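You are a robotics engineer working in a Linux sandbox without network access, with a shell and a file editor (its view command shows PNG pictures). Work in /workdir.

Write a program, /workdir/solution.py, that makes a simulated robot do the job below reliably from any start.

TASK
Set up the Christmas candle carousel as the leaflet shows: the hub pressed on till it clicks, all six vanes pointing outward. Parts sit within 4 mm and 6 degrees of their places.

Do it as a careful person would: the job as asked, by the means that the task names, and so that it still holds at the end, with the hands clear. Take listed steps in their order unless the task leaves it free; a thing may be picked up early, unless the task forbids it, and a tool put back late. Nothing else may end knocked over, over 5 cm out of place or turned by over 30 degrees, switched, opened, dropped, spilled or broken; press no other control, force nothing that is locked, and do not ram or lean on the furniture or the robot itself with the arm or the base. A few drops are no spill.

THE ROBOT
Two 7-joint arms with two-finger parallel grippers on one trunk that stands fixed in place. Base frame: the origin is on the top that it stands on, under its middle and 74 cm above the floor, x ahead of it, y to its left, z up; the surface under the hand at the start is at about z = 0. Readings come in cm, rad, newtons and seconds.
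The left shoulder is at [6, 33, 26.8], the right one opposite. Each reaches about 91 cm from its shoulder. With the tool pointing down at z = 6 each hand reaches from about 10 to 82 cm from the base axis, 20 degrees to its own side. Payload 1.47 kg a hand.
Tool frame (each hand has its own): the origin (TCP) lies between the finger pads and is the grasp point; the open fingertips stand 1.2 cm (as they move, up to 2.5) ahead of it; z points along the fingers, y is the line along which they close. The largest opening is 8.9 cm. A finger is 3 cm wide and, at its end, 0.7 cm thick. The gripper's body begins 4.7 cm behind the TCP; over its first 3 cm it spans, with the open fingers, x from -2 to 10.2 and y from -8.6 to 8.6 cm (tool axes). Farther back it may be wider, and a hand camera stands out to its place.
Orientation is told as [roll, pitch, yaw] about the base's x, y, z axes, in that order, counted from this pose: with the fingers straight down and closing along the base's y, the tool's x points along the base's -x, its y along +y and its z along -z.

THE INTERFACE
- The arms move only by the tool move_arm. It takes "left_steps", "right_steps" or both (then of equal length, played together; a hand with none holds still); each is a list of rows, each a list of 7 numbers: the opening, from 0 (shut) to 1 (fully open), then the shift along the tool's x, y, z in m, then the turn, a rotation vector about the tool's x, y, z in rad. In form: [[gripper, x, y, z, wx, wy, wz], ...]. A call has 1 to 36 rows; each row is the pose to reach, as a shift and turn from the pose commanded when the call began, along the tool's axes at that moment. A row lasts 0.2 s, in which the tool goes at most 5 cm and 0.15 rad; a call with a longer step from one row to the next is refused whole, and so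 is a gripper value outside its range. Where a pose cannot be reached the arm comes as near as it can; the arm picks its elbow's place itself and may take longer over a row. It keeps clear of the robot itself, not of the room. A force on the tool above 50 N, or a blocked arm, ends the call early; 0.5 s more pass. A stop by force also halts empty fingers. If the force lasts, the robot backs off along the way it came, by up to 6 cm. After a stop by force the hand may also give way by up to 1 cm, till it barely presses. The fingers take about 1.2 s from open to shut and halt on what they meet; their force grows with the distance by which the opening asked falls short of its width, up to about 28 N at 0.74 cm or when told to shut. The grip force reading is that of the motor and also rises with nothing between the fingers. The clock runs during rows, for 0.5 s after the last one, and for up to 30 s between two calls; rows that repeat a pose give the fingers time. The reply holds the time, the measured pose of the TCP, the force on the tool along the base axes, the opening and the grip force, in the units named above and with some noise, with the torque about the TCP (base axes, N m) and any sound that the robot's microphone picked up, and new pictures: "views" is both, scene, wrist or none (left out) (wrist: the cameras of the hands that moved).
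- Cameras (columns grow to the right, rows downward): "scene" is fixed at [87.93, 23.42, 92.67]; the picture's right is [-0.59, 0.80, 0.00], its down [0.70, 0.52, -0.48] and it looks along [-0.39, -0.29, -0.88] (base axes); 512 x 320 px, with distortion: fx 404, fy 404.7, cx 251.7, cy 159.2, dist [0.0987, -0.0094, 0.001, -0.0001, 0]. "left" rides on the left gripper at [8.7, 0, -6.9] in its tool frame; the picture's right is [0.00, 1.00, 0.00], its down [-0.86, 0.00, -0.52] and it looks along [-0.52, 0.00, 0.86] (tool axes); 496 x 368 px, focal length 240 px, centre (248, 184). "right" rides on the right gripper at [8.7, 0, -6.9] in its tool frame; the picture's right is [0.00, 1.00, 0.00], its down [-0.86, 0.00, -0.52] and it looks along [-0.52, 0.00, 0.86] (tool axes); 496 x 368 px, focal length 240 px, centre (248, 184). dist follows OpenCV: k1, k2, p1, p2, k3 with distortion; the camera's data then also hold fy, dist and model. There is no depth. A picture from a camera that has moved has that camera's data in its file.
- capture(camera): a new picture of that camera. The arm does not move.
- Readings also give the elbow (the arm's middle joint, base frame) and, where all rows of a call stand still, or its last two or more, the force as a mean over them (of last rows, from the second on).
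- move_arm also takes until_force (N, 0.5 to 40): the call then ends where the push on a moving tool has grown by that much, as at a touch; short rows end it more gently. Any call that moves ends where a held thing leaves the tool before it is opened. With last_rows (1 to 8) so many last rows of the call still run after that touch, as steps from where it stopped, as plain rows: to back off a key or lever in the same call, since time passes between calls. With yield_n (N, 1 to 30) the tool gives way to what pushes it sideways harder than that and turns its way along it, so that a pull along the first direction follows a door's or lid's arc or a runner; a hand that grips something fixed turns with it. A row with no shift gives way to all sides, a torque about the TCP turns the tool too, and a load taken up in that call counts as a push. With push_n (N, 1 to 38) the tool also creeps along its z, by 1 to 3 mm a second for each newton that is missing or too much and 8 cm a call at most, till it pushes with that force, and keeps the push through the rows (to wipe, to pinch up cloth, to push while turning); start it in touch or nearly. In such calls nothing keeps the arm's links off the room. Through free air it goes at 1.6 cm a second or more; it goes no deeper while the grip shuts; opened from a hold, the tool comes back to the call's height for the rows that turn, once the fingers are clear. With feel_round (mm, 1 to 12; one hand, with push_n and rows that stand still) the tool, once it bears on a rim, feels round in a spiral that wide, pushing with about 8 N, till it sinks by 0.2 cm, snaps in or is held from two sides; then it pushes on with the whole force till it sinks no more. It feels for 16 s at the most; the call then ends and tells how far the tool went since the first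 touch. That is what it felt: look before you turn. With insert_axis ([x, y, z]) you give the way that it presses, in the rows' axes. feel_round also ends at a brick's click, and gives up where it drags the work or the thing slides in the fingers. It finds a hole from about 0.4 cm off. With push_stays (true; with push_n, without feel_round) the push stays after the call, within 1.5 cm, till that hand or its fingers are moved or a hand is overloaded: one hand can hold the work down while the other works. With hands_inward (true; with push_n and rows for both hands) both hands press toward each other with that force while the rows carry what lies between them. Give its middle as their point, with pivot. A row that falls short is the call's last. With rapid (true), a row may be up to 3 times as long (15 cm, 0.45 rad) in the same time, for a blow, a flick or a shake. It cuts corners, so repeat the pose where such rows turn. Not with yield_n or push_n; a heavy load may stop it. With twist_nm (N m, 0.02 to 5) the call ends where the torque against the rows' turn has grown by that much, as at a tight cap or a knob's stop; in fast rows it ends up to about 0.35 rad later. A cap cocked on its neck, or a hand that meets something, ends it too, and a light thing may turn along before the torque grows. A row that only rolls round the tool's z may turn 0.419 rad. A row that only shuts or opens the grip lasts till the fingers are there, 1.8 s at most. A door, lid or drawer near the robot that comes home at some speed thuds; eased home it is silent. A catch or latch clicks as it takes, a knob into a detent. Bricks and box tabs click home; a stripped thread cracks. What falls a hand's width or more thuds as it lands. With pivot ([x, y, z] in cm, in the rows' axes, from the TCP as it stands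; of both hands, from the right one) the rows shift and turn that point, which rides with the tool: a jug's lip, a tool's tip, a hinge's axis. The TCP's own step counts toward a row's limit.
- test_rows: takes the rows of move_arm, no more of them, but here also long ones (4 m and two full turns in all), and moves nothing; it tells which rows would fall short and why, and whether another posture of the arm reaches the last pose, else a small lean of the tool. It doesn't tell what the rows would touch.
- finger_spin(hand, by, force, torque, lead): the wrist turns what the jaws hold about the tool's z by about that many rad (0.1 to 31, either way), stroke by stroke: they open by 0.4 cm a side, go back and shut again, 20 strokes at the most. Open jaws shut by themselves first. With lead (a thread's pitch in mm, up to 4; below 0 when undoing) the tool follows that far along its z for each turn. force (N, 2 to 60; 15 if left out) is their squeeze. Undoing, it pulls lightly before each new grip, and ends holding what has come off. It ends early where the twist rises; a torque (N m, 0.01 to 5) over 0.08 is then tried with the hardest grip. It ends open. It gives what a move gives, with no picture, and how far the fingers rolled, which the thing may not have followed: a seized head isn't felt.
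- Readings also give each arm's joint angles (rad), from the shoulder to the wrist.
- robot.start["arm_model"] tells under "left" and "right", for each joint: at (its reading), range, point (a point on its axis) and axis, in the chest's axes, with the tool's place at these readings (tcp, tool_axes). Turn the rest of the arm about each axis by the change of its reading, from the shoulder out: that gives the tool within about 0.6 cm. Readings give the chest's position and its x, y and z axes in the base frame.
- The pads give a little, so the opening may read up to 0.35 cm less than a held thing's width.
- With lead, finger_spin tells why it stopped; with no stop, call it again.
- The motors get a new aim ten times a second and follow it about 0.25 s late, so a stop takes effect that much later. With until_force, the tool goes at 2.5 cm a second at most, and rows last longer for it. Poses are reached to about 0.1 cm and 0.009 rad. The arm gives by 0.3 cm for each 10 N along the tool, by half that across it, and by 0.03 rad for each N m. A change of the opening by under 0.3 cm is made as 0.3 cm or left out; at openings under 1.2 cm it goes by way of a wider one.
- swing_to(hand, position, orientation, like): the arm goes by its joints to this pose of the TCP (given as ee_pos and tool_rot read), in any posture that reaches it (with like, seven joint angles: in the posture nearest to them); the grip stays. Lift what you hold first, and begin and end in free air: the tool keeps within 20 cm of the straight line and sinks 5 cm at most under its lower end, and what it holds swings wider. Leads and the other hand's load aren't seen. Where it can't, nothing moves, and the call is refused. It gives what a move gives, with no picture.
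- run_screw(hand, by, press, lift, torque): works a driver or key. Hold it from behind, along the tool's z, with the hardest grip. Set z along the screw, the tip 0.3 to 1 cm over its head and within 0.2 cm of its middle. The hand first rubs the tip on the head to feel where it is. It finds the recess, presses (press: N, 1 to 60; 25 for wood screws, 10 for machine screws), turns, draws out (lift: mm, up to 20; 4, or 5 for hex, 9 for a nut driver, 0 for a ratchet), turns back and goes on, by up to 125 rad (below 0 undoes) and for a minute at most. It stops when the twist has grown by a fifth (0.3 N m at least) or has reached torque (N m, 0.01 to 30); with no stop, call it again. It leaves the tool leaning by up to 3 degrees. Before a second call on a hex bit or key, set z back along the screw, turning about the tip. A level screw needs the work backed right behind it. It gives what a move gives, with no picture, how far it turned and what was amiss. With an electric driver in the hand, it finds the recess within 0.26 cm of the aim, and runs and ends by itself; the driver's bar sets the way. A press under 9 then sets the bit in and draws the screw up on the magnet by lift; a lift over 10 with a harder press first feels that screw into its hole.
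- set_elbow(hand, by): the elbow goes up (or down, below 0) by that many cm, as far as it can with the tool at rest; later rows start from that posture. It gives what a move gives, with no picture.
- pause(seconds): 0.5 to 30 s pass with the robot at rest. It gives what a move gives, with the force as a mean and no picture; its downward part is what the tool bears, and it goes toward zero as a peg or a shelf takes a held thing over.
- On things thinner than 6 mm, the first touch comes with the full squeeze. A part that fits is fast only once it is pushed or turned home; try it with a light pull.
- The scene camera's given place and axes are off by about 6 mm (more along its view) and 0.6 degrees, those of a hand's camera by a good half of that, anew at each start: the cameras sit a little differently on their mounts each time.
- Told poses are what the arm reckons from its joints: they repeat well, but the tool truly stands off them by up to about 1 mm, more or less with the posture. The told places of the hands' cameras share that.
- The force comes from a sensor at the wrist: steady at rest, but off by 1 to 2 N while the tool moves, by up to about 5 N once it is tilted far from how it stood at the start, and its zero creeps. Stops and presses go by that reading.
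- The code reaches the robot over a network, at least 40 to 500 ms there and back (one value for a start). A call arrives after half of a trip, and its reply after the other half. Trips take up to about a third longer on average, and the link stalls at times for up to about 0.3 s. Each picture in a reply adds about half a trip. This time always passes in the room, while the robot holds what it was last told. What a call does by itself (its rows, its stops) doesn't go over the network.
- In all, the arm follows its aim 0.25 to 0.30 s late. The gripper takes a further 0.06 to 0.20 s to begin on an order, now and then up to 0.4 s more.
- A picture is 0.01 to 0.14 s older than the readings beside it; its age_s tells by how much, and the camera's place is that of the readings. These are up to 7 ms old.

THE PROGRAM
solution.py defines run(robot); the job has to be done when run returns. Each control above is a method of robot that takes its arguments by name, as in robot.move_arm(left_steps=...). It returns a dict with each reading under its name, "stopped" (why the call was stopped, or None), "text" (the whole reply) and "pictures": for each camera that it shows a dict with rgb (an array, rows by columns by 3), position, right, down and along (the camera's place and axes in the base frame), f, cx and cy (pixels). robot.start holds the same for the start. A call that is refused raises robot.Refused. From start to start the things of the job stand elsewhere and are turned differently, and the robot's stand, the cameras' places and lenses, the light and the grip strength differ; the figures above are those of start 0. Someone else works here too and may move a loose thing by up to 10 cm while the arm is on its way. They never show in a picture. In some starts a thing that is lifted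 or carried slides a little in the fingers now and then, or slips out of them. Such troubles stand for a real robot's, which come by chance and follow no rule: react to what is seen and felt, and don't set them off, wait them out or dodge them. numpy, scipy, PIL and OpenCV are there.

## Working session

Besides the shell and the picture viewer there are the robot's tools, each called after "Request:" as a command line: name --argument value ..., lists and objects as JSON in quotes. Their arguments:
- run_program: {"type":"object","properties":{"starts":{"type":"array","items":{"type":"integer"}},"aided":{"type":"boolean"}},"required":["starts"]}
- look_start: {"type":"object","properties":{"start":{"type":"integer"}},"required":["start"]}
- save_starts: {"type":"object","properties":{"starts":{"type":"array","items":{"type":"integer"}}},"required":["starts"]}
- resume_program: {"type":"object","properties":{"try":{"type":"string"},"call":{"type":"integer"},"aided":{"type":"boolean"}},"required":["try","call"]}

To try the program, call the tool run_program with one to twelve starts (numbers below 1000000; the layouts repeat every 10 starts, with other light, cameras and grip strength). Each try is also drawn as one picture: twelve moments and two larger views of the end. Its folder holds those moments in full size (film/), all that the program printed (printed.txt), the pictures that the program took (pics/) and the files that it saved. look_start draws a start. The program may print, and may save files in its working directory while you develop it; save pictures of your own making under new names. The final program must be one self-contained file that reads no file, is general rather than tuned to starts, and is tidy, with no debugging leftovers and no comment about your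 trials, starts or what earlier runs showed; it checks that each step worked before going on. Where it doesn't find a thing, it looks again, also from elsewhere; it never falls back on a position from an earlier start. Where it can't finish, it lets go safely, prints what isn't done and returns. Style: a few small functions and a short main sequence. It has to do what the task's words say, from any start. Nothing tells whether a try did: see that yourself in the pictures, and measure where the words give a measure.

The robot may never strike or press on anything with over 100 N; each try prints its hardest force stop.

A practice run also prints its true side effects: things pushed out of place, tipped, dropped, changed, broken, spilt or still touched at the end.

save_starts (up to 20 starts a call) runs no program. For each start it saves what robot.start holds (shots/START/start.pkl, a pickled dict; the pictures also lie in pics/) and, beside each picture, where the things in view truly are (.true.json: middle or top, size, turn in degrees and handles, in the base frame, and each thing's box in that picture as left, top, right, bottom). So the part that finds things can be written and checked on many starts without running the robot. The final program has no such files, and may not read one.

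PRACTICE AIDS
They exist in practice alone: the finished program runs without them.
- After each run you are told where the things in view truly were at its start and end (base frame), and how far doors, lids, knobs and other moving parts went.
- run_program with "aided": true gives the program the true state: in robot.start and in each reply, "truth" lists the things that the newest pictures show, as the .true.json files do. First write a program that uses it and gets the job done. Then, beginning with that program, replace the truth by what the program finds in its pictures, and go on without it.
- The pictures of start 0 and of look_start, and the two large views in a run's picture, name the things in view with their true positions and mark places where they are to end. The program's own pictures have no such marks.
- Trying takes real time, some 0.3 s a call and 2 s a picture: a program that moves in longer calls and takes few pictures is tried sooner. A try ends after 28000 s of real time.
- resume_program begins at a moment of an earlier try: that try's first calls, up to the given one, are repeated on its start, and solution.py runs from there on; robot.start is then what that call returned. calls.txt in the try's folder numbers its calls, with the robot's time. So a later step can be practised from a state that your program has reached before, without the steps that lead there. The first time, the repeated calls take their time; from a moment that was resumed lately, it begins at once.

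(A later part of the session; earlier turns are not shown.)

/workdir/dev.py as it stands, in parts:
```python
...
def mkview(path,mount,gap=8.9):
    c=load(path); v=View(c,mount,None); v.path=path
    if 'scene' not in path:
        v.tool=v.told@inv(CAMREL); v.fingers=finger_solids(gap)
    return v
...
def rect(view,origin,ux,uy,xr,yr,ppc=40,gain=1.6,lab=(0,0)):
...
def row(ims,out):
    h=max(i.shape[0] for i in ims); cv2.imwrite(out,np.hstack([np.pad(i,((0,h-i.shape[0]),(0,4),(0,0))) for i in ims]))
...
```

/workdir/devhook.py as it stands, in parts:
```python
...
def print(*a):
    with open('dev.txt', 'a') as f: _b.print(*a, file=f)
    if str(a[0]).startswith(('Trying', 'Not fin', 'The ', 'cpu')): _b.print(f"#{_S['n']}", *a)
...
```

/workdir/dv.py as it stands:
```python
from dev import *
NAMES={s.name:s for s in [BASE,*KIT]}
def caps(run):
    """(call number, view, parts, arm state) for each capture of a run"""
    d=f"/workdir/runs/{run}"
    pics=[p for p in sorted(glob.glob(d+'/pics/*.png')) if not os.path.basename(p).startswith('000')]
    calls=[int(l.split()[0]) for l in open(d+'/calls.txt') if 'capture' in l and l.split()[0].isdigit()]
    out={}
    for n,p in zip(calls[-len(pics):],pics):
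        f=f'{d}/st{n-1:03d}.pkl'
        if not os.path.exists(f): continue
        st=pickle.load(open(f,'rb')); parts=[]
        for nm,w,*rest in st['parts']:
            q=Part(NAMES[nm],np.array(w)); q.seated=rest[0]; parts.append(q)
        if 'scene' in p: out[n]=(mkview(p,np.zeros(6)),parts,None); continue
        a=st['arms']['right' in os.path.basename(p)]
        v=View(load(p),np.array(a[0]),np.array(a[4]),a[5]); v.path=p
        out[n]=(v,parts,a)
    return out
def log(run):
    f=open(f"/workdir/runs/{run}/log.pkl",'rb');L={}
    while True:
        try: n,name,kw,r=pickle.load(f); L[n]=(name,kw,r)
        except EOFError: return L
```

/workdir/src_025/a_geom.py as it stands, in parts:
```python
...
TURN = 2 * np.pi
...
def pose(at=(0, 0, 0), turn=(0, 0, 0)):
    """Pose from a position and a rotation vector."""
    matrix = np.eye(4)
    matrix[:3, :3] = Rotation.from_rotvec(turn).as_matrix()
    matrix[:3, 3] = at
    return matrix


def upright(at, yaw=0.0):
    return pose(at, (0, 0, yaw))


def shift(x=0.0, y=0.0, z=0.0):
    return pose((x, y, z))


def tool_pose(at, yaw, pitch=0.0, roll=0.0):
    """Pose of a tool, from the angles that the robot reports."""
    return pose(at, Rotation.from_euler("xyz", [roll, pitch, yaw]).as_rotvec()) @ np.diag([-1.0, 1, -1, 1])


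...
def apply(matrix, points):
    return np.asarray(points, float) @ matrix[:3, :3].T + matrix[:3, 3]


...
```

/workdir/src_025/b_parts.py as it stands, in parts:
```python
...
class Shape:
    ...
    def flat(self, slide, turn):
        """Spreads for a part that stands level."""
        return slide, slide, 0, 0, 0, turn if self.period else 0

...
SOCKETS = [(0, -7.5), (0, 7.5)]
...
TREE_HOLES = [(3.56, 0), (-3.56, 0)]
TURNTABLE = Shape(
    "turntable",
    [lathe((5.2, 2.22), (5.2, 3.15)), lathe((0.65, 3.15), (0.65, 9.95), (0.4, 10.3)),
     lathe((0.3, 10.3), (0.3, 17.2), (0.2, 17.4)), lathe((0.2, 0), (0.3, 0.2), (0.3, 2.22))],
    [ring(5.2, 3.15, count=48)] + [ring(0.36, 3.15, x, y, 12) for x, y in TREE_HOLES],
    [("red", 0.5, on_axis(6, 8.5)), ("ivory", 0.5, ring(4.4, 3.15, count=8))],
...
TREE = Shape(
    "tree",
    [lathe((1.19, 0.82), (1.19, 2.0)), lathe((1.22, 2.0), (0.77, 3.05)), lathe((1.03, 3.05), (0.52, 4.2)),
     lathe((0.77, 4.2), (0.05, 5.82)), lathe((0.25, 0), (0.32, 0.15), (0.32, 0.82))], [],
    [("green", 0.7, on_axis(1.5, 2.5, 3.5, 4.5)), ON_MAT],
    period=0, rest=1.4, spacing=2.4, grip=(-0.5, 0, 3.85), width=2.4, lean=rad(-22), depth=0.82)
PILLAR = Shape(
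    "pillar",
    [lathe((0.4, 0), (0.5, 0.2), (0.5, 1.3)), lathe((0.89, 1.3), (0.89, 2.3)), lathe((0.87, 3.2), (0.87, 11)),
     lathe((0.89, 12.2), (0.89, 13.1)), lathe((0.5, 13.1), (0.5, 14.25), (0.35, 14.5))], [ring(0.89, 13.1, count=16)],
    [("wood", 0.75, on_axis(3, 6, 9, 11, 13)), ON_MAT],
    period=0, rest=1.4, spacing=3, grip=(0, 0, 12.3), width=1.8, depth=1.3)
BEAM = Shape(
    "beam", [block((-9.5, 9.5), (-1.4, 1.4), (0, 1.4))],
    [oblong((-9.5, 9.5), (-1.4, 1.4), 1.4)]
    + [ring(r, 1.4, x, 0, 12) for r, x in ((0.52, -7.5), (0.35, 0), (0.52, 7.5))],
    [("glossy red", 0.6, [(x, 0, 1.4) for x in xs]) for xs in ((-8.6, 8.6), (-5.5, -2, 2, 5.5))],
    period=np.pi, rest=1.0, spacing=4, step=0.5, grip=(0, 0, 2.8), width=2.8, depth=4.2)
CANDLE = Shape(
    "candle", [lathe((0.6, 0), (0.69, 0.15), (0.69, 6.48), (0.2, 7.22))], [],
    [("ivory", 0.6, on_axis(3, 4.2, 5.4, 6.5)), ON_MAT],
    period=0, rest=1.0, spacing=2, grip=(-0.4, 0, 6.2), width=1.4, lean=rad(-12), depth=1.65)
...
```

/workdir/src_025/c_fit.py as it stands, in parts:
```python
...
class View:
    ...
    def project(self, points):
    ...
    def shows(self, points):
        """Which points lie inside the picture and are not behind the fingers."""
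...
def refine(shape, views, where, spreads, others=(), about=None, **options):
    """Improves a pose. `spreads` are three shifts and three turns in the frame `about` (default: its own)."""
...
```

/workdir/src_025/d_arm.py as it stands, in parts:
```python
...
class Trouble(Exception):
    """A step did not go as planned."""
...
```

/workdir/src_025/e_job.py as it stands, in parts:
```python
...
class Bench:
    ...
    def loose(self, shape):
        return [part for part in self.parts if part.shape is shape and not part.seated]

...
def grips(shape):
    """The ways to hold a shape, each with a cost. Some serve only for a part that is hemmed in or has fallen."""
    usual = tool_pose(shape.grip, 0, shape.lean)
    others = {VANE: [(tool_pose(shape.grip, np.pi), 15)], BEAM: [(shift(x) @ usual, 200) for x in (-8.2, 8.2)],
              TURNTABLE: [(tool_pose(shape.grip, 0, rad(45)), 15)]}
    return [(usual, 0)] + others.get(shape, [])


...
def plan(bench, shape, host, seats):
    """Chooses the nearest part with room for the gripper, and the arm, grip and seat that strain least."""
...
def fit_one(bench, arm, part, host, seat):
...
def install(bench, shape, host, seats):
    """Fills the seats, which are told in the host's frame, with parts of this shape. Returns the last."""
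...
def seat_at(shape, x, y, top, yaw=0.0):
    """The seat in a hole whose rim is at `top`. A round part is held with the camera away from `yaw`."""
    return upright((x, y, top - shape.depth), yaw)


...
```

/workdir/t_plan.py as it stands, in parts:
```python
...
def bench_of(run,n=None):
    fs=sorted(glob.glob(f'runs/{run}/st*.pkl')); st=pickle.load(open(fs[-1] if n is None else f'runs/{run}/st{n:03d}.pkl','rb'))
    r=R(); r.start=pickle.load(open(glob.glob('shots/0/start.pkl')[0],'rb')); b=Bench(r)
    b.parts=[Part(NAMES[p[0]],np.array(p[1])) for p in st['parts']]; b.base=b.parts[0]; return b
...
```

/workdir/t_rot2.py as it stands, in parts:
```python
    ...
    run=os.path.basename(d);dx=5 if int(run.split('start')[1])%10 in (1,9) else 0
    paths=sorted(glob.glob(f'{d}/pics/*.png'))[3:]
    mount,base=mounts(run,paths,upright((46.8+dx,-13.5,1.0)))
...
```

View /workdir/v/b310.png

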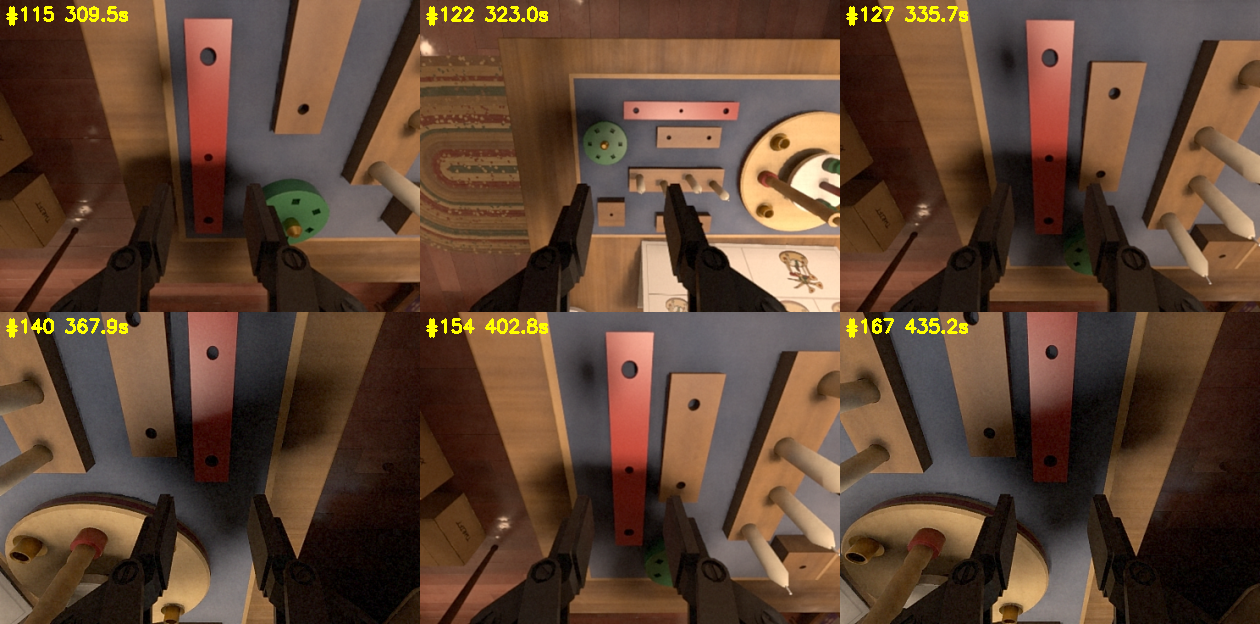

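```bash
cd /workdir && python3 - <<'EOF'
from dev import *
v=mkview('runs/025_start310/pics/152_left.png',np.zeros(6),4.4)
a=rect(v,(55,10,2.4),(1,0,0),(0,1,0),(-9,7),(-13,17),ppc=26,gain=1.3)
def tile(p,t):
    im=cv2.imread(p); im=np.clip((im/255.)**(1/1.3)*255,0,255).astype(np.uint8); im=cv2.resize(im,(350,260),interpolation=cv2.INTER_AREA); cv2.putText(im,t,(5,20),0,.6,(0,255,255),2); return im
def capmap(run):
    d=f'runs/{run}'
    pics=[p for p in sorted(glob.glob(d+'/pics/*.png')) if not os.path.basename(p).startswith('000')]
    calls=[int(l.split()[0]) for l in open(d+'/calls.txt') if 'capture' in l and l.split()[0].isdigit()]
    return dict(zip(calls[-len(pics):],pics))
M=capmap('025_start1087')
b=np.vstack([tile(M[k],f'1087 #{k}') for k in (192,204,209)])
cs=[]
for s in (3209,5427):
    dx=5 if s%10 in (1,9) else 0
    P=upright((40.3+dx,-7,3.01)); best=[]
    for p in sorted(glob.glob(f'runs/025_start{s}/pics/*_right.png'))[-12:]:
        v=mkview(p,np.zeros(6),2.8)
        if v.shows(apply(P,CANDLE.points)).mean()<.9: continue
        w,sh=refine(CANDLE,[v],P,CANDLE.flat(.3,0)); best.append((sh,p,w,v))
    sh,p,w,v=max(best,key=lambda b:b[0]); print(s,p,round(sh,2),w[:3,3].round(2))
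    im=np.clip((v.picture['rgb'][:,:,::-1]/255.)**(1/1.4)*255,0,255).astype(np.uint8).copy()
    c=v.project(apply(P,[(0,0,4)]))[0].astype(int); cv2.circle(im,tuple(int(k) for k in c),30,(255,255,0),1); cv2.putText(im,str(s),(5,20),0,.7,(0,255,255),2); cs.append(im)
row([a,b,np.vstack(cs)],'v/chk025.png')
EOF
grep -h -A8 "met something beside the beam" runs/022_start5097/dev.txt | cut -c1-170; grep -h "relocated.*\(beam\|hub\)" runs/01[5-7]*/dev.txt | cut -c1-100
```

```text
3209 runs/025_start3209/pics/329_right.png 0.72 [45.43 -7.26  3.01]
5427 runs/025_start5427/pics/326_right.png 0.72 [40.74 -7.28  3.01]
Trying again: the fingers met something beside the beam
   #118 t297 l {'until_force': 8} [60.79, 15.37, 8.71] F[-0.4, 0.1, -0.1] g4.35 el[24.1, 27.4, 49.8] j7 -1.255 
  relocated #124 beam [58.94  9.74  1.  ] yaw89.2 tilt[0. 0.] TRUE-est [0.06 0.06 0.  ] yaw89.0 tilt0
PICK #124 beam left [58.94  9.74  1.  ] yaw89.2 tilt[0. 0.]
   #126 t311 l {'until_force': 8} [58.93, 9.73, 9.7] F[-0.1, 0.0, 0.0] g4.35 el[22.69, 24.5, 49.9] j7 -1.21 
  #127 fit beam [58.98  9.76  1.  ] yaw89.2 tilt[0. 0.] moved[ 0.01 -0.04  0.  ] [ 0.  0. -0.] share 0.97 TRUE-est [0.02 0.04 0.  ] yaw89.0 tilt0
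  #127 fit beam [58.98  9.76  1.  ] yaw89.2 tilt[0. 0.] moved[ 0.01 -0.04  0.  ] [ 0.  0. -0.] share 0.97 TRUE-est [0.02 0.04 0.  ] yaw89.0 tilt0
   #128 t313 l {'until_force': 6} [58.96, 9.73, 7.8] F[-0.1, 0.0, 0.2] g4.35 el[23.41, 24.2, 49.29] j7 -1.211 
   #129 t316 l {'until_force': 6} [58.94, 9.75, 3.83] F[-0.3, 0.0, 0.2] g4.35 el[24.8, 23.6, 47.9] j7 -1.213 
  relocated #226 hub [52.91 22.5   1.  ] yaw150.1 tilt[0. 0.]
  relocated #189 beam [60.95  7.98  1.  ] yaw90.0 tilt[0. 0.] TRUE-est [0.05 0.12 0.  ] yaw90.0 tilt
  relocated #146 beam [60.8  15.52  1.  ] yaw90.1 tilt[0. 0.] TRUE-est [ 0.   -0.02 -0.  ] yaw90.0 t
  relocated #248 hub [52.79 22.51  1.  ] yaw150.1 tilt[0. 0.]
  relocated #199 beam [60.81 15.56  1.  ] yaw90.2 tilt[0. 0.] TRUE-est [-0.01 -0.06  0.  ] yaw90.0 t
  relocated #326 hub [52.81 22.43  1.  ] yaw150.7 tilt[0. 0.]
  relocated #124 beam [66.26 14.75  1.  ] yaw89.4 tilt[0. 0.] TRUE-est [0.04 0.05 0.  ] yaw89.0 tilt
  relocated #217 hub [58.33 21.76  1.  ] yaw150.0 tilt[0. 0.]
  relocated #192 hub [58.71 21.21  1.  ] yaw151.5 tilt[0. 0.]
  relocated #148 beam [66.   15.57  1.  ] yaw90.4 tilt[0. 0.] TRUE-est [-0.1   0.03  0.  ] yaw90.0 t
  relocated #129 beam [60.81 15.42  1.  ] yaw90.0 tilt[0. 0.] TRUE-est [-0.01 -0.02  0.  ] yaw90.0 t
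  relocated #148 beam [60.79 15.53  1.  ] yaw90.0 tilt[0. 0.] TRUE-est [ 0.01 -0.03  0.  ] yaw90.0 t
  relocated #245 hub [58.87 19.95  1.  ] yaw151.1 tilt[0. 0.]
  relocated #270 hub [58.86 19.96  1.  ] yaw150.9 tilt[0. 0.]
  relocated #295 hub [58.85 19.88  1.  ] yaw151.0 tilt[0. 0.]
  relocated #320 hub [58.93 19.88  1.  ] yaw150.7 tilt[0. 0.]
  relocated #345 hub [58.95 19.87  1.  ] yaw150.9 tilt[0. 0.]
  relocated #370 hub [59.04 19.69  1.  ] yaw150.8 tilt[0. 0.]
  relocated #395 hub [59.1  19.67  1.  ] yaw150.9 tilt[0. 0.]
  relocated #420 hub [59.1  19.67  1.  ] yaw151.2 tilt[0. 0.]
  relocated #207 beam [60.82 15.47  1.  ] yaw90.0 tilt[0. 0.] TRUE-est [-0.02  0.03  0.  ] yaw90.0 t
  relocated #329 hub [52.8  22.51  1.  ] yaw150.5 tilt[0. 0.]
  relocated #129 beam [60.79 15.47  1.  ] yaw90.1 tilt[0. 0.] TRUE-est [0.01 0.03 0.  ] yaw90.0 tilt
  relocated #132 beam [66.   15.54  1.  ] yaw90.0 tilt[0. 0.] TRUE-est [-0.1  -0.04  0.  ] yaw90.0 t
  relocated #162 beam [60.79 15.49  1.  ] yaw90.1 tilt[0. 0.] TRUE-est [0.01 0.01 0.  ] yaw90.0 tilt
  relocated #262 hub [52.79 22.48  1.  ] yaw150.2 tilt[0. 0.]
  relocated #212 beam [60.79 15.54  1.  ] yaw90.3 tilt[0. 0.] TRUE-est [ 0.01 -0.04  0.  ] yaw90.0 t
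  relocated #336 hub [52.82 22.52  1.  ] yaw150.1 tilt[0. 0.]
  relocated #207 hub [52.85 22.47  1.  ] yaw149.5 tilt[0. 0.]
  relocated #214 hub [58.35 17.7   1.  ] yaw155.1 tilt[0. 0.]
```

View /workdir/v/chk025.png

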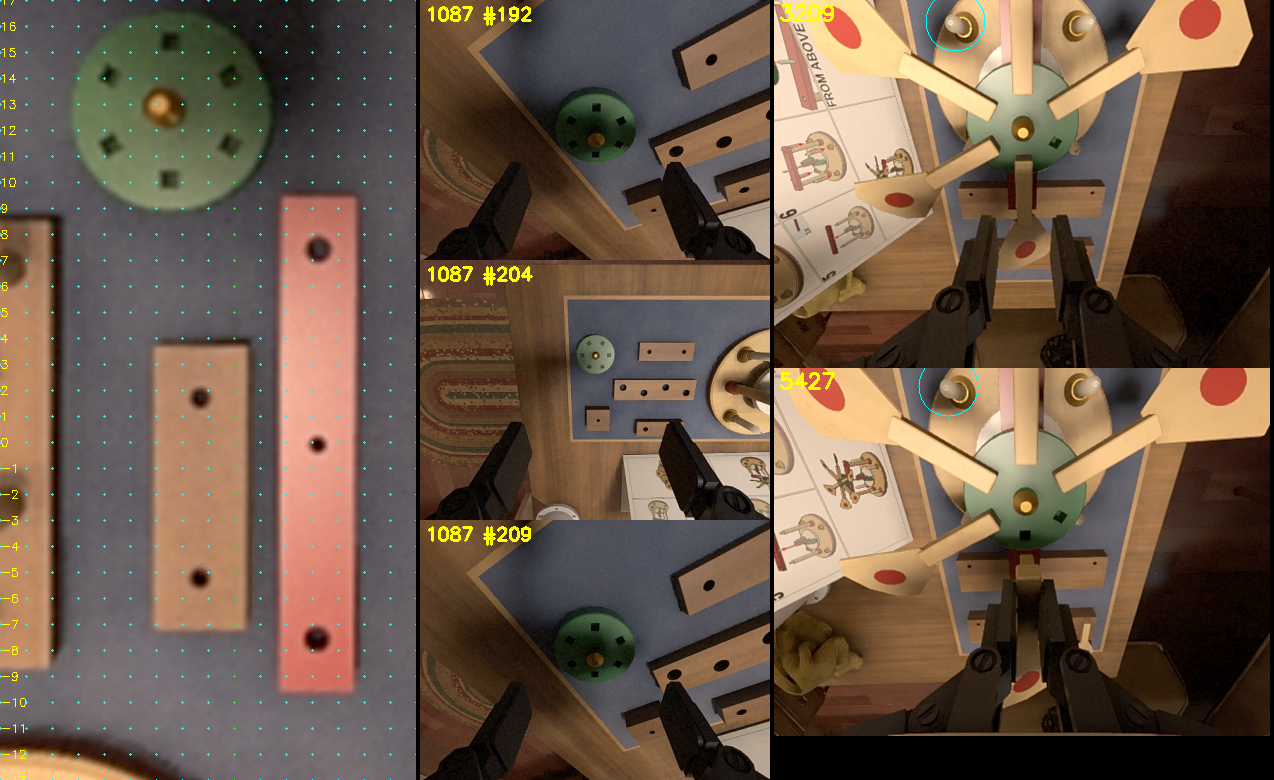

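```bash
cd /workdir && sed -i 's/for x in (-8.2, 8.2)\],$/for x in (-9.5, 9.5)],/' src/e_job.py && diff src/e_job.py src_025/e_job.py; cat > inject5.py <<'EOF'


# ---- test only: the beam is first laid close beside the tree rack
def assemble(bench):
    base = bench.base
    turntable = install(bench, TURNTABLE, base, [seat_at(TURNTABLE, 0, 0, 4.3)])
    install(bench, TREE, turntable, [seat_at(TREE, x, y, 3.15, np.arctan2(-y, -x)) for x, y in TREE_HOLES])
    install(bench, PILLAR, base, [seat_at(PILLAR, x, y, 3.47, np.arctan2(-y, -x)) for x, y in SOCKETS])
    rng = np.random.default_rng(int(abs(np.sum(bench.robot.start['left_joint angles'])) * 1000))
    seats = [upright((0, 0, 15.27), TURN / 4)]
    beam = bench.loose(BEAM)[0]
    home = beam.home
    beam.home = shift(rng.uniform(-2.8, -2.4), rng.uniform(-7, -5.2)) @ home
    beam.failed = [shift(y=y) @ beam.pose @ tool_pose(BEAM.grip, 0) for y in (0, 9.5)]
    part, arm, seat = plan(bench, BEAM, base, seats)
    fit_one(bench, arm, part, base, seat)
    print('Trying (test): beam laid at', beam.pose[:3, 3].round(1))
    beam.home = home
    install(bench, BEAM, base, seats)
    raise Trouble('TEST ends here')
EOF
./build.sh devhook.py inject5.py
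```

```text
119c119
<     others = {VANE: [(tool_pose(shape.grip, np.pi), 15)], BEAM: [(shift(x) @ usual, 200) for x in (-9.5, 9.5)],
---
>     others = {VANE: [(tool_pose(shape.grip, np.pi), 15)], BEAM: [(shift(x) @ usual, 200) for x in (-8.2, 8.2)],
1250 solution.py
```

Request:
run_program --starts '[0,1,2,3,4,9]' --aided true

```text
start 0: the program ran to its end; ended at 516 s after 174 calls; force stops 0; side effects: none; picture: runs/026_start0/film.png
truly, at the start (base frame, cm): white turntable middle [39.3, 21.7, 10.0], turned 90.0 degrees; wooden fir tree middle [53.8, 4.5, 4.3], turned 90.0 degrees; wooden fir tree middle [53.8, 11.5, 4.3], turned 90.0 degrees; turned pillar middle [36.8, 4.5, 8.7], turned 90.0 degrees; turned pillar middle [36.8, 11.0, 8.7], turned 90.0 degrees; red cross beam middle [60.8, 15.5, 1.7], turned 90.0 degrees; short ivory candle middle [45.3, 3.0, 4.6], turned 90.0 degrees; short ivory candle middle [46.5, 7.5, 4.6], turned 90.0 degrees; short ivory candle middle [45.3, 12.0, 4.6], turned 90.0 degrees; short ivory candle middle [46.5, 16.5, 4.6], turned 90.0 degrees; wooden vane middle [58.3, -35.1, 4.0], turned -90.0 degrees; wooden vane middle [48.3, -35.1, 4.0], turned -90.0 degrees; wooden vane middle [38.3, -35.1, 4.0], turned -90.0 degrees; wooden vane middle [58.3, -48.1, 4.0], turned -90.0 degrees; wooden vane middle [48.3, -48.1, 4.0], turned -90.0 degrees; wooden vane middle [38.3, -48.1, 4.0], turned -90.0 degrees
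truly, at the end (base frame, cm): white turntable middle [46.8, -13.5, 11.9], turned 91.0 degrees; wooden fir tree middle [50.3, -13.4, 8.4], turned -178.0 degrees; wooden fir tree middle [43.2, -13.6, 8.4], turned -168.0 degrees; turned pillar middle [46.8, -21.0, 10.4], turned 60.0 degrees; turned pillar middle [46.8, -6.0, 10.4], turned 76.0 degrees; red cross beam middle [46.8, -13.5, 16.9], turned 90.0 degrees; short ivory candle middle [45.3, 3.0, 4.6], turned 90.0 degrees; short ivory candle middle [46.5, 7.5, 4.6], turned 90.0 degrees; short ivory candle middle [45.3, 12.0, 4.6], turned 90.0 degrees; short ivory candle middle [46.5, 16.5, 4.6], turned 90.0 degrees; wooden vane middle [58.3, -35.1, 4.0], turned -90.0 degrees; wooden vane middle [48.3, -35.1, 4.0], turned -90.0 degrees; wooden vane middle [38.3, -35.1, 4.0], turned -90.0 degrees; wooden vane middle [58.3, -48.1, 4.0], turned -90.0 degrees; wooden vane middle [48.3, -48.1, 4.0], turned -90.0 degrees; wooden vane middle [38.3, -48.1, 4.0], turned -90.0 degrees
#128 Trying (test): beam laid at [58.4  9.   1.1]
#134 Trying again: the fingers met something beside the beam
#173 Not finished: TEST ends here. Still to be fitted: 4 x candle, 1 x hub, 6 x vane.
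#174 cpu 52.147430747

start 1: the program ran to its end; ended at 377 s after 143 calls; force stops 0; side effects: none; picture: runs/026_start1/film.png
truly, at the start (base frame, cm): white turntable middle [44.3, 21.7, 10.0], turned 90.0 degrees; wooden fir tree middle [58.8, 4.5, 4.3], turned 90.0 degrees; wooden fir tree middle [58.8, 11.5, 4.3], turned 90.0 degrees; turned pillar middle [41.8, 4.5, 8.7], turned 90.0 degrees; turned pillar middle [41.8, 11.0, 8.7], turned 90.0 degrees; red cross beam middle [65.8, 15.5, 1.7], turned 90.0 degrees; short ivory candle middle [50.3, 3.0, 4.6], turned 90.0 degrees; short ivory candle middle [51.5, 7.5, 4.6], turned 90.0 degrees; short ivory candle middle [50.3, 12.0, 4.6], turned 90.0 degrees; short ivory candle middle [51.5, 16.5, 4.6], turned 90.0 degrees; wooden vane middle [63.3, -35.1, 4.0], turned -90.0 degrees; wooden vane middle [53.3, -35.1, 4.0], turned -90.0 degrees; wooden vane middle [43.3, -35.1, 4.0], turned -90.0 degrees; wooden vane middle [63.3, -48.1, 4.0], turned -90.0 degrees; wooden vane middle [53.3, -48.1, 4.0], turned -90.0 degrees; wooden vane middle [43.3, -48.1, 4.0], turned -90.0 degrees
truly, at the end (base frame, cm): white turntable middle [51.8, -13.5, 11.9], turned 91.0 degrees; wooden fir tree middle [55.4, -13.5, 8.4], turned -179.0 degrees; wooden fir tree middle [48.3, -13.5, 8.4], turned -169.0 degrees; turned pillar middle [51.8, -21.0, 10.4], turned -30.0 degrees; turned pillar middle [51.8, -6.0, 10.4], turned 123.0 degrees; red cross beam middle [51.9, -13.5, 16.9], turned 90.0 degrees; short ivory candle middle [50.3, 3.0, 4.6], turned 90.0 degrees; short ivory candle middle [51.5, 7.5, 4.6], turned 90.0 degrees; short ivory candle middle [50.3, 12.0, 4.6], turned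 90.0 degrees; short ivory candle middle [51.5, 16.5, 4.6], turned 90.0 degrees; wooden vane middle [63.3, -35.1, 4.0], turned -90.0 degrees; wooden vane middle [53.3, -35.1, 4.0], turned -90.0 degrees; wooden vane middle [43.3, -35.1, 4.0], turned -90.0 degrees; wooden vane middle [63.3, -48.1, 4.0], turned -90.0 degrees; wooden vane middle [53.3, -48.1, 4.0], turned -90.0 degrees; wooden vane middle [43.3, -48.1, 4.0], turned -90.0 degrees
#125 Trying (test): beam laid at [63.5  9.7  1. ]
#142 Not finished: TEST ends here. Still to be fitted: 4 x candle, 1 x hub, 6 x vane.
#143 cpu 55.767176192

start 2: the program ran to its end; ended at 338 s after 125 calls; force stops 0; side effects: none; picture: runs/026_start2/film.png
truly, at the start (base frame, cm): white turntable middle [39.3, 21.7, 10.0], turned 90.0 degrees; wooden fir tree middle [53.8, 4.5, 4.3], turned 90.0 degrees; wooden fir tree middle [53.8, 11.5, 4.3], turned 90.0 degrees; turned pillar middle [36.8, 4.5, 8.7], turned 90.0 degrees; turned pillar middle [36.8, 11.0, 8.7], turned 90.0 degrees; red cross beam middle [60.8, 15.5, 1.7], turned 90.0 degrees; short ivory candle middle [45.3, 3.0, 4.6], turned 90.0 degrees; short ivory candle middle [46.5, 7.5, 4.6], turned 90.0 degrees; short ivory candle middle [45.3, 12.0, 4.6], turned 90.0 degrees; short ivory candle middle [46.5, 16.5, 4.6], turned 90.0 degrees; wooden vane middle [58.3, -35.1, 4.0], turned -90.0 degrees; wooden vane middle [48.3, -35.1, 4.0], turned -90.0 degrees; wooden vane middle [38.3, -35.1, 4.0], turned -90.0 degrees; wooden vane middle [58.3, -48.1, 4.0], turned -90.0 degrees; wooden vane middle [48.3, -48.1, 4.0], turned -90.0 degrees; wooden vane middle [38.3, -48.1, 4.0], turned -90.0 degrees
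truly, at the end (base frame, cm): white turntable middle [46.8, -13.5, 11.9], turned 91.0 degrees; wooden fir tree middle [50.4, -13.5, 8.4], turned -179.0 degrees; wooden fir tree middle [43.3, -13.6, 8.4], turned -179.0 degrees; turned pillar middle [46.8, -21.0, 10.4], turned -31.0 degrees; turned pillar middle [46.8, -6.0, 10.4], turned 120.0 degrees; red cross beam middle [60.8, 15.7, 1.7], turned 90.0 degrees; short ivory candle middle [45.3, 3.0, 4.6], turned 90.0 degrees; short ivory candle middle [46.5, 7.5, 4.6], turned 90.0 degrees; short ivory candle middle [45.3, 12.0, 4.6], turned 90.0 degrees; short ivory candle middle [46.5, 16.5, 4.6], turned 90.0 degrees; wooden vane middle [58.3, -35.1, 4.0], turned -90.0 degrees; wooden vane middle [48.3, -35.1, 4.0], turned -90.0 degrees; wooden vane middle [38.3, -35.1, 4.0], turned -90.0 degrees; wooden vane middle [58.3, -48.1, 4.0], turned -90.0 degrees; wooden vane middle [48.3, -48.1, 4.0], turned -90.0 degrees; wooden vane middle [38.3, -48.1, 4.0], turned -90.0 degrees
#121 Not finished: stopped in row 5 (left hand): the held thing left the tool; the commanded pose is now the measured one. Still to be fitted: 1 x beam, 4 x candle, 1 x hub, 6 x vane.
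#125 cpu 47.60864872

start 3: the program ran to its end; ended at 601 s after 234 calls; force stops 0; side effects: none; picture: runs/026_start3/film.png
truly, at the start (base frame, cm): white turntable middle [39.3, 21.7, 10.0], turned 90.0 degrees; wooden fir tree middle [53.8, 4.5, 4.3], turned 90.0 degrees; wooden fir tree middle [53.8, 11.5, 4.3], turned 90.0 degrees; turned pillar middle [36.8, 4.5, 8.7], turned 90.0 degrees; turned pillar middle [36.8, 11.0, 8.7], turned 90.0 degrees; red cross beam middle [60.8, 15.5, 1.7], turned 90.0 degrees; short ivory candle middle [45.3, 3.0, 4.6], turned 90.0 degrees; short ivory candle middle [46.5, 7.5, 4.6], turned 90.0 degrees; short ivory candle middle [45.3, 12.0, 4.6], turned 90.0 degrees; short ivory candle middle [46.5, 16.5, 4.6], turned 90.0 degrees; wooden vane middle [58.3, -35.1, 4.0], turned -90.0 degrees; wooden vane middle [48.3, -35.1, 4.0], turned -90.0 degrees; wooden vane middle [38.3, -35.1, 4.0], turned -90.0 degrees; wooden vane middle [58.3, -48.1, 4.0], turned -90.0 degrees; wooden vane middle [48.3, -48.1, 4.0], turned -90.0 degrees; wooden vane middle [38.3, -48.1, 4.0], turned -90.0 degrees
truly, at the end (base frame, cm): white turntable middle [46.8, -13.5, 11.9], turned 92.0 degrees; wooden fir tree middle [50.4, -13.4, 8.4], turned -178.0 degrees; wooden fir tree middle [43.2, -13.6, 8.4], turned -180.0 degrees; turned pillar middle [46.8, -21.0, 10.4], turned 60.0 degrees; turned pillar middle [46.8, -6.0, 10.4], turned 121.0 degrees; red cross beam middle [58.2, 2.3, 1.7], turned 90.0 degrees; short ivory candle middle [45.3, 3.0, 4.6], turned 90.0 degrees; short ivory candle middle [46.5, 7.5, 4.6], turned 90.0 degrees; short ivory candle middle [45.3, 12.0, 4.6], turned 90.0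 degrees; short ivory candle middle [46.5, 16.5, 4.6], turned 90.0 degrees; wooden vane middle [58.3, -35.1, 4.0], turned -90.0 degrees; wooden vane middle [48.3, -35.1, 4.0], turned -90.0 degrees; wooden vane middle [38.3, -35.1, 4.0], turned -90.0 degrees; wooden vane middle [58.3, -48.1, 4.0], turned -90.0 degrees; wooden vane middle [48.3, -48.1, 4.0], turned -90.0 degrees; wooden vane middle [38.3, -48.1, 4.0], turned -90.0 degrees
#124 Trying (test): beam laid at [58.2  9.3  1. ]
#130 Trying again: the fingers met something beside the beam
#144 Trying again: the fingers met something beside the beam
#158 Trying again: the fingers met something beside the beam
#171 Trying again: the fingers met something beside the beam
#184 Trying again: the fingers met something beside the beam
#197 Trying again: the fingers met something beside the beam
#212 Trying again: the fingers met something beside the beam
#225 Trying again: the fingers met something beside the beam
#233 Not finished: a beam could not be fitted. Still to be fitted: 1 x beam, 4 x candle, 1 x hub, 6 x vane.
#234 cpu 80.60621817

start 4: the program ran to its end; ended at 499 s after 173 calls; force stops 0; side effects: none; picture: runs/026_start4/film.png
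truly, at the start (base frame, cm): white turntable middle [39.3, 21.7, 10.0], turned 90.0 degrees; wooden fir tree middle [53.8, 4.5, 4.3], turned 90.0 degrees; wooden fir tree middle [53.8, 11.5, 4.3], turned 90.0 degrees; turned pillar middle [36.8, 4.5, 8.7], turned 90.0 degrees; turned pillar middle [36.8, 11.0, 8.7], turned 90.0 degrees; red cross beam middle [60.8, 15.5, 1.7], turned 90.0 degrees; short ivory candle middle [45.3, 3.0, 4.6], turned 90.0 degrees; short ivory candle middle [46.5, 7.5, 4.6], turned 90.0 degrees; short ivory candle middle [45.3, 12.0, 4.6], turned 90.0 degrees; short ivory candle middle [46.5, 16.5, 4.6], turned 90.0 degrees; wooden vane middle [58.3, -35.1, 4.0], turned -90.0 degrees; wooden vane middle [48.3, -35.1, 4.0], turned -90.0 degrees; wooden vane middle [38.3, -35.1, 4.0], turned -90.0 degrees; wooden vane middle [58.3, -48.1, 4.0], turned -90.0 degrees; wooden vane middle [48.3, -48.1, 4.0], turned -90.0 degrees; wooden vane middle [38.3, -48.1, 4.0], turned -90.0 degrees
truly, at the end (base frame, cm): white turntable middle [46.8, -13.5, 11.9], turned 92.0 degrees; wooden fir tree middle [50.4, -13.4, 8.4], turned -178.0 degrees; wooden fir tree middle [43.3, -13.6, 8.4], turned -179.0 degrees; turned pillar middle [46.8, -21.0, 10.4], turned 60.0 degrees; turned pillar middle [46.8, -6.0, 10.4], turned 90.0 degrees; red cross beam middle [46.8, -13.5, 16.9], turned 90.0 degrees; short ivory candle middle [45.3, 3.0, 4.6], turned 90.0 degrees; short ivory candle middle [46.5, 7.5, 4.6], turned 90.0 degrees; short ivory candle middle [45.3, 12.0, 4.6], turned 90.0 degrees; short ivory candle middle [46.5, 16.5, 4.6], turned 90.0 degrees; wooden vane middle [58.3, -35.1, 4.0], turned -90.0 degrees; wooden vane middle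 [48.3, -35.1, 4.0], turned -90.0 degrees; wooden vane middle [38.3, -35.1, 4.0], turned -90.0 degrees; wooden vane middle [58.3, -48.1, 4.0], turned -90.0 degrees; wooden vane middle [48.3, -48.1, 4.0], turned -90.0 degrees; wooden vane middle [38.3, -48.1, 4.0], turned -90.0 degrees
#127 Trying (test): beam laid at [58.2  9.3  1. ]
#133 Trying again: the fingers met something beside the beam
#172 Not finished: TEST ends here. Still to be fitted: 4 x candle, 1 x hub, 6 x vane.
#173 cpu 54.24282357

start 9: the program ran to its end; ended at 468 s after 175 calls; force stops 0; side effects: none; picture: runs/026_start9/film.png
truly, at the start (base frame, cm): white turntable middle [44.3, 21.7, 10.0], turned 90.0 degrees; wooden fir tree middle [58.8, 4.5, 4.3], turned 90.0 degrees; wooden fir tree middle [58.8, 11.5, 4.3], turned 90.0 degrees; turned pillar middle [41.8, 4.5, 8.7], turned 90.0 degrees; turned pillar middle [41.8, 11.0, 8.7], turned 90.0 degrees; red cross beam middle [65.8, 15.5, 1.7], turned 90.0 degrees; short ivory candle middle [50.3, 3.0, 4.6], turned 90.0 degrees; short ivory candle middle [51.5, 7.5, 4.6], turned 90.0 degrees; short ivory candle middle [50.3, 12.0, 4.6], turned 90.0 degrees; short ivory candle middle [51.5, 16.5, 4.6], turned 90.0 degrees; wooden vane middle [63.3, -35.1, 4.0], turned -90.0 degrees; wooden vane middle [53.3, -35.1, 4.0], turned -90.0 degrees; wooden vane middle [43.3, -35.1, 4.0], turned -90.0 degrees; wooden vane middle [63.3, -48.1, 4.0], turned -90.0 degrees; wooden vane middle [53.3, -48.1, 4.0], turned -90.0 degrees; wooden vane middle [43.3, -48.1, 4.0], turned -90.0 degrees
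truly, at the end (base frame, cm): white turntable middle [51.8, -13.5, 11.9], turned 91.0 degrees; wooden fir tree middle [55.4, -13.5, 8.4], turned 180.0 degrees; wooden fir tree middle [48.3, -13.6, 8.4], turned -180.0 degrees; turned pillar middle [51.8, -21.1, 10.4], turned -31.0 degrees; turned pillar middle [51.8, -6.0, 10.4], turned 120.0 degrees; red cross beam middle [51.8, -13.6, 16.9], turned 90.0 degrees; short ivory candle middle [50.3, 3.0, 4.6], turned 90.0 degrees; short ivory candle middle [51.5, 7.5, 4.6], turned 90.0 degrees; short ivory candle middle [50.3, 12.0, 4.6], turned 90.0 degrees; short ivory candle middle [51.5, 16.5, 4.6], turned 90.0 degrees; wooden vane middle [63.3, -35.1, 4.0], turned -90.0 degrees; wooden vane middle [53.3, -35.1, 4.0], turned -90.0 degrees; wooden vane middle [43.3, -35.1, 4.0], turned -90.0 degrees; wooden vane middle [63.3, -48.1, 4.0], turned -90.0 degrees; wooden vane middle [53.3, -48.1, 4.0], turned -90.0 degrees; wooden vane middle [43.3, -48.1, 4.0], turned -90.0 degrees
#128 Trying (test): beam laid at [63.1  9.6  1. ]
#134 Trying again: the fingers met something beside the beam
#174 Not finished: TEST ends here. Still to be fitted: 4 x candle, 1 x hub, 6 x vane.
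#175 cpu 53.851890585
```

```bash
cd /workdir; awk '/PICK.*beam/{on=1} on' runs/026_start3/dev.txt | grep -E "PICK|Trying|reloc|until_force': 6|release" | cut -c1-150 | head -60; echo ======; awk '/PICK.*beam/{on=1} on' runs/026_start2/dev.txt | cut -c1-220 | head -14; echo =====;  awk '/beam laid/{on=1} on' runs/026_start4/dev.txt | grep -E "PICK|Trying|reloc|until_force': [46]|release|fit beam" | cut -c1-170
```

```text
PICK #110 beam left [60.74 15.49  1.  ] yaw-89.9 tilt[0. 0.]
   #114 t299 l {'until_force': 6} [60.75, 5.97, 7.81] F[0.2, 0.2, 0.2] g4.37 el[26.08, 24.88, 47.21] j7 2.096 
   #115 t302 l {'until_force': 6} [60.8, 5.93, 3.78] F[0.3, 0.2, 0.1] g4.37 el[27.3, 24.31, 45.7] j7 2.1 
  release #122 at [58.23  9.26  0.97] yaw-89.8 tilt[-0.1  0.1]
Trying (test): beam laid at [58.2  9.3  1. ]
PICK #124 beam left [58.23  9.26  0.97] yaw90.2 tilt[-0.1  0.1]
   #129 t342 l {'until_force': 6} [58.19, 9.07, 7.76] F[0.2, 0.2, 0.0] g4.39 el[26.99, 32.82, 47.9] j7 -0.822 
   #130 t344 l {'until_force': 6} [58.18, 9.08, 4.6] F[-0.5, 0.3, 1.1] g4.39 el[28.18, 32.59, 46.6] j7 -0.801 stopped in row 9 (left hand): touch
Trying again: the fingers met something beside the beam
  relocated #138 beam [58.21  2.25  1.  ] yaw90.3 tilt[0. 0.] TRUE-est [-0.01  0.05  0.  ] yaw90.0 tilt0
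PICK #139 beam right [58.21  2.25  1.  ] yaw-89.7 tilt[0. 0.]
   #143 t374 r {'until_force': 6} [58.2, 2.22, 7.74] F[-0.4, 0.0, 0.3] g4.37 el[24.57, -19.71, 45.81] j7 -1.009 
   #144 t376 r {'until_force': 6} [58.23, 2.23, 4.6] F[-0.8, -0.4, 1.1] g4.37 el[25.5, -19.3, 44.61] j7 -1.011 stopped in row 9 (right hand): touch
Trying again: the fingers met something beside the beam
  relocated #153 beam [58.19  2.25  1.  ] yaw-89.7 tilt[0. 0.] TRUE-est [0.01 0.05 0.  ] yaw90.0 tilt0
PICK #153 beam left [58.19  2.25  1.  ] yaw90.3 tilt[0. 0.]
   #157 t408 l {'until_force': 6} [58.17, 11.78, 7.81] F[0.2, 0.2, 0.0] g4.39 el[23.81, 27.83, 50.09] j7 -1.105 
   #158 t410 l {'until_force': 6} [58.24, 11.81, 4.61] F[0.0, 0.4, 0.9] g4.39 el[25.1, 27.51, 48.91] j7 -1.098 stopped in row 9 (left hand): touch
Trying again: the fingers met something beside the beam
  relocated #165 beam [58.2   2.26  1.  ] yaw90.4 tilt[0. 0.] TRUE-est [-0.    0.04  0.  ] yaw90.0 tilt0
PICK #166 beam right [58.2   2.26  1.  ] yaw-89.6 tilt[0. 0.]
   #170 t440 r {'until_force': 6} [58.24, 2.31, 7.79] F[-0.4, 0.1, 0.3] g4.37 el[24.31, -19.12, 45.69] j7 -1.031 
   #171 t442 r {'until_force': 6} [58.32, 2.23, 4.6] F[-1.2, -0.6, 1.5] g4.37 el[25.11, -18.7, 44.58] j7 -1.035 stopped in row 9 (right hand): touch
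Trying again: the fingers met something beside the beam
  relocated #179 beam [58.21  2.26  1.  ] yaw-89.7 tilt[0. 0.] TRUE-est [-0.01  0.04 -0.  ] yaw90.0 tilt0
PICK #179 beam left [58.21  2.26  1.  ] yaw90.3 tilt[0. 0.]
   #183 t473 l {'until_force': 6} [58.19, 11.81, 7.8] F[0.3, 0.4, 0.2] g4.39 el[23.19, 26.29, 50.19] j7 -1.171 
   #184 t475 l {'until_force': 6} [58.25, 11.8, 4.59] F[-0.5, 0.7, 0.8] g4.39 el[24.49, 25.9, 49.01] j7 -1.169 stopped in row 10 (left hand): touch
Trying again: the fingers met something beside the beam
  relocated #191 beam [58.22  2.26  1.  ] yaw90.4 tilt[0. 0.] TRUE-est [-0.02  0.04  0.  ] yaw90.0 tilt0
PICK #192 beam right [58.22  2.26  1.  ] yaw-89.6 tilt[0. 0.]
   #196 t504 r {'until_force': 6} [58.25, 2.22, 7.74] F[-0.5, -0.4, 0.1] g4.37 el[24.5, -19.4, 45.79] j7 -1.018 
   #197 t507 r {'until_force': 6} [58.27, 2.21, 4.59] F[-1.5, -0.5, 1.8] g4.37 el[25.3, -18.99, 44.6] j7 -1.018 stopped in row 9 (right hand): touch
Trying again: the fingers met something beside the beam
  relocated #207 beam [58.2   2.27  1.  ] yaw-89.6 tilt[0. 0.] TRUE-est [-0.    0.03  0.  ] yaw90.0 tilt0
PICK #207 beam left [58.2   2.27  1.  ] yaw90.4 tilt[0. 0.]
   #211 t540 l {'until_force': 6} [58.19, 11.82, 7.75] F[0.2, 0.2, 0.2] g4.39 el[23.89, 28.1, 50.09] j7 -1.098 
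   #212 t542 l {'until_force': 6} [58.24, 11.77, 4.6] F[-0.3, 0.5, 1.0] g4.39 el[25.29, 27.78, 48.9] j7 -1.087 stopped in row 9 (left hand): touch
Trying again: the fingers met something beside the beam
  relocated #219 beam [58.21  2.25  1.  ] yaw90.3 tilt[0. 0.] TRUE-est [-0.01  0.05  0.  ] yaw90.0 tilt0
PICK #220 beam right [58.21  2.25  1.  ] yaw-89.7 tilt[0. 0.]
   #224 t571 r {'until_force': 6} [58.28, 2.27, 7.81] F[-0.5, -0.2, 0.4] g4.37 el[24.2, -19.01, 45.69] j7 -1.04 
   #225 t574 r {'until_force': 6} [58.33, 2.31, 4.61] F[-1.1, -0.7, 1.2] g4.37 el[25.0, -18.49, 44.5] j7 -1.037 stopped in row 10 (right hand): touch
Trying again: the fingers met something beside the beam
  relocated #233 beam [58.19  2.25  1.  ] yaw-89.6 tilt[0. 0.] TRUE-est [0.01 0.05 0.  ] yaw90.0 tilt0
======
PICK #113 beam left [60.82 15.48  1.  ] yaw-90.1 tilt[0. 0.]
   #115 t317 l {'until_force': 8} [60.78, 5.96, 9.85] F[0.0, 0.3, 0.3] g4.37 el[24.8, 23.6, 47.79] j7 2.025 
  #116 fit beam [60.83 15.44  1.  ] yaw-90.1 tilt[0. 0.] moved[0.04 0.   0.  ] [ 0.  0. -0.] share 0.95 TRUE-est [-0.03  0.06  0.  ] yaw90.0 tilt0
  #116 fit beam [60.83 15.44  1.  ] yaw-90.1 tilt[0. 0.] moved[0.04 0.   0.  ] [ 0.  0. -0.] share 0.95 TRUE-est [-0.03  0.06  0.  ] yaw90.0 tilt0
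   #117 t319 l {'until_force': 6} [60.81, 5.95, 7.79] F[-0.2, 0.2, 0.1] g4.37 el[25.4, 23.29, 47.2] j7 2.025 
   #118 t322 l {'until_force': 6} [60.84, 5.97, 3.82] F[-0.2, 0.1, 0.2] g4.37 el[26.59, 22.7, 45.7] j7 2.023 
   #121 t327 l {} [59.28, 2.09, 12.8] F[0.2, 0.2, 0.0] g0.0 el[23.79, 22.6, 48.31] j7 2.093 stopped in row 5 (left hand): the held thing left the tool; the commanded pose is now the measured one
Not finished: stopped in row 5 (left hand): the held thing left the tool; the commanded pose is now the measured one. Still to be fitted: 1 x beam, 4 x candle, 1 x hub, 6 x vane.
  release #122 at [59.3  11.56  9.94] yaw-90.1 tilt[0.  0.1]
cpu 47.60864872
=====
Trying (test): beam laid at [58.2  9.3  1. ]
PICK #127 beam left [58.16  9.34  1.03] yaw89.8 tilt[-0.  -0.1]
  #131 fit beam [58.11  9.32  1.03] yaw90.3 tilt[-0.  -0.1] moved[-0.02  0.05  0.  ] [ 0.  -0.   0.5] share 0.95 TRUE-est [-0.01 -0.02 -0.03] yaw90.0 tilt0
  #131 fit beam [58.11  9.32  1.03] yaw90.3 tilt[-0.  -0.1] moved[-0.02  0.05  0.  ] [-0.  -0.   0.5] share 0.95 TRUE-est [-0.01 -0.02 -0.03] yaw90.0 tilt0
   #132 t375 l {'until_force': 6} [58.07, 9.27, 7.8] F[0.1, 0.3, 0.3] g4.45 el[25.9, 30.8, 48.8] j7 -0.904 
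   #133 t378 l {'until_force': 6} [58.11, 9.32, 4.55] F[-0.6, 0.2, 1.2] g4.45 el[27.19, 30.6, 47.5] j7 -0.885 stopped in row 9 (left hand): touch
Trying again: the fingers met something beside the beam
  relocated #140 beam [58.09  9.32  1.  ] yaw90.2 tilt[0. 0.] TRUE-est [ 0.01 -0.02  0.  ] yaw90.0 tilt0
PICK #141 beam right [58.09  9.32  1.  ] yaw-89.8 tilt[0. 0.]
  #144 fit beam [58.09  9.42  1.  ] yaw-89.7 tilt[0. 0.] moved[-0.1 -0.   0. ] [0. 0. 0.] share 0.96 TRUE-est [ 0.01 -0.12  0.  ] yaw90.0 tilt0
  #144 fit beam [58.09  9.42  1.  ] yaw-89.7 tilt[0. 0.] moved[-0.1 -0.   0. ] [0. 0. 0.] share 0.96 TRUE-est [ 0.01 -0.12  0.  ] yaw90.0 tilt0
   #145 t409 r {'until_force': 6} [58.1, -0.09, 7.78] F[0.5, -0.2, 0.0] g4.35 el[25.31, -22.49, 46.89] j7 -0.951 
   #146 t411 r {'until_force': 6} [58.11, -0.08, 3.8] F[0.5, 0.1, 0.0] g4.35 el[26.5, -22.02, 45.3] j7 -0.955 
   #151 t428 r {'until_force': 4} [60.77, 5.99, 7.57] F[0.4, -0.1, -0.1] g2.8 el[27.69, -19.0, 41.6] j7 -0.908 
   #152 t436 r {'until_force': 4} [60.8, 6.06, 4.15] F[0.6, 0.0, 0.4] g2.8 el[28.3, -18.61, 40.19] j7 -0.904 
   #153 t438 r {'until_force': 4} [60.84, 6.09, 3.8] F[0.0, -0.4, 0.7] g2.8 el[28.4, -18.52, 40.09] j7 -0.904 stopped in row 7 (right hand): touch
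  release #153 at [60.82 15.58  0.96] yaw-89.9 tilt[-0.   0.1]
PICK #157 beam left [60.82 15.58  0.96] yaw90.1 tilt[-0.   0.1]
  #160 fit beam [60.79 15.43  0.96] yaw90.0 tilt[-0.   0.1] moved[-0.16  0.04  0.  ] [-0.  -0.  -0.1] share 0.89 TRUE-est [ 0.01 -0.03  0.04] yaw90.0 tilt0
  #160 fit beam [60.79 15.43  0.96] yaw90.0 tilt[-0.   0.1] moved[-0.16  0.04  0.  ] [-0.  -0.  -0.1] share 0.89 TRUE-est [ 0.01 -0.03  0.04] yaw90.0 tilt0
   #161 t459 l {'until_force': 6} [60.82, 15.46, 7.77] F[-0.2, 0.5, 0.3] g4.45 el[24.88, 29.0, 49.4] j7 -1.185 
   #162 t462 l {'until_force': 6} [60.79, 15.41, 3.82] F[-0.5, 0.6, 0.8] g4.45 el[26.39, 28.71, 47.99] j7 -1.171 
  #166 fit beam [ 41.71 -13.4   23.47] yaw90.1 tilt[-0.3 -0.1] moved[ 0.05 -0.03  0.09] [-0.2 -0.1 -0.1] share 0.82 TRUE-est [-0.01  0.   -0.07] yaw90.0 tilt0
   #168 t483 l {'until_force': 6} [46.7, -13.48, 20.3] F[-0.2, 0.5, 0.1] g2.8 el[21.3, 20.6, 49.1] j7 -0.609 
   #169 t488 l {'until_force': 6} [46.79, -13.59, 19.0] F[0.2, 0.7, 1.2] g2.8 el[21.5, 20.39, 48.79] j7 -0.606 stopped in row 19 (left hand): touch
  release #169 at [ 46.81 -13.52  16.24] yaw89.7 tilt[-0. -0.]
  #172 fit beam [ 46.78 -13.51  16.19] yaw89.7 tilt[-0.1 -0. ] moved[ 0.01  0.03 -0.05] [-0. -0. -0.] share 0.88 TRUE-est [0.02 0.01 0.01] yaw90.0 tilt0
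```

```bash
cd /workdir && python3 - <<'EOF'
from dv import *
C=caps('026_start3'); ks=[k for k in sorted(C) if k>124]; print(ks)
sel=[k for k in ks if C[k][0].tool[2,3]<12][:5]+[ks[-1]]
def tile(p,t):
    im=cv2.imread(p); im=np.clip((im/255.)**(1/1.3)*255,0,255).astype(np.uint8); im=cv2.resize(im,(420,312),interpolation=cv2.INTER_AREA); cv2.putText(im,t,(5,20),0,.6,(0,255,255),2); return im
ims=[tile(C[k][0].path,f'#{k}') for k in sel]
cv2.imwrite('v/b3.png',np.vstack([np.hstack(ims[:3]),np.hstack(ims[3:])]))
EOF
```

```text
[128, 134, 136, 138, 142, 149, 151, 153, 156, 161, 163, 165, 169, 175, 177, 179, 182, 187, 189, 191, 195, 203, 205, 207, 210, 215, 217, 219, 223, 229, 231, 233]
```

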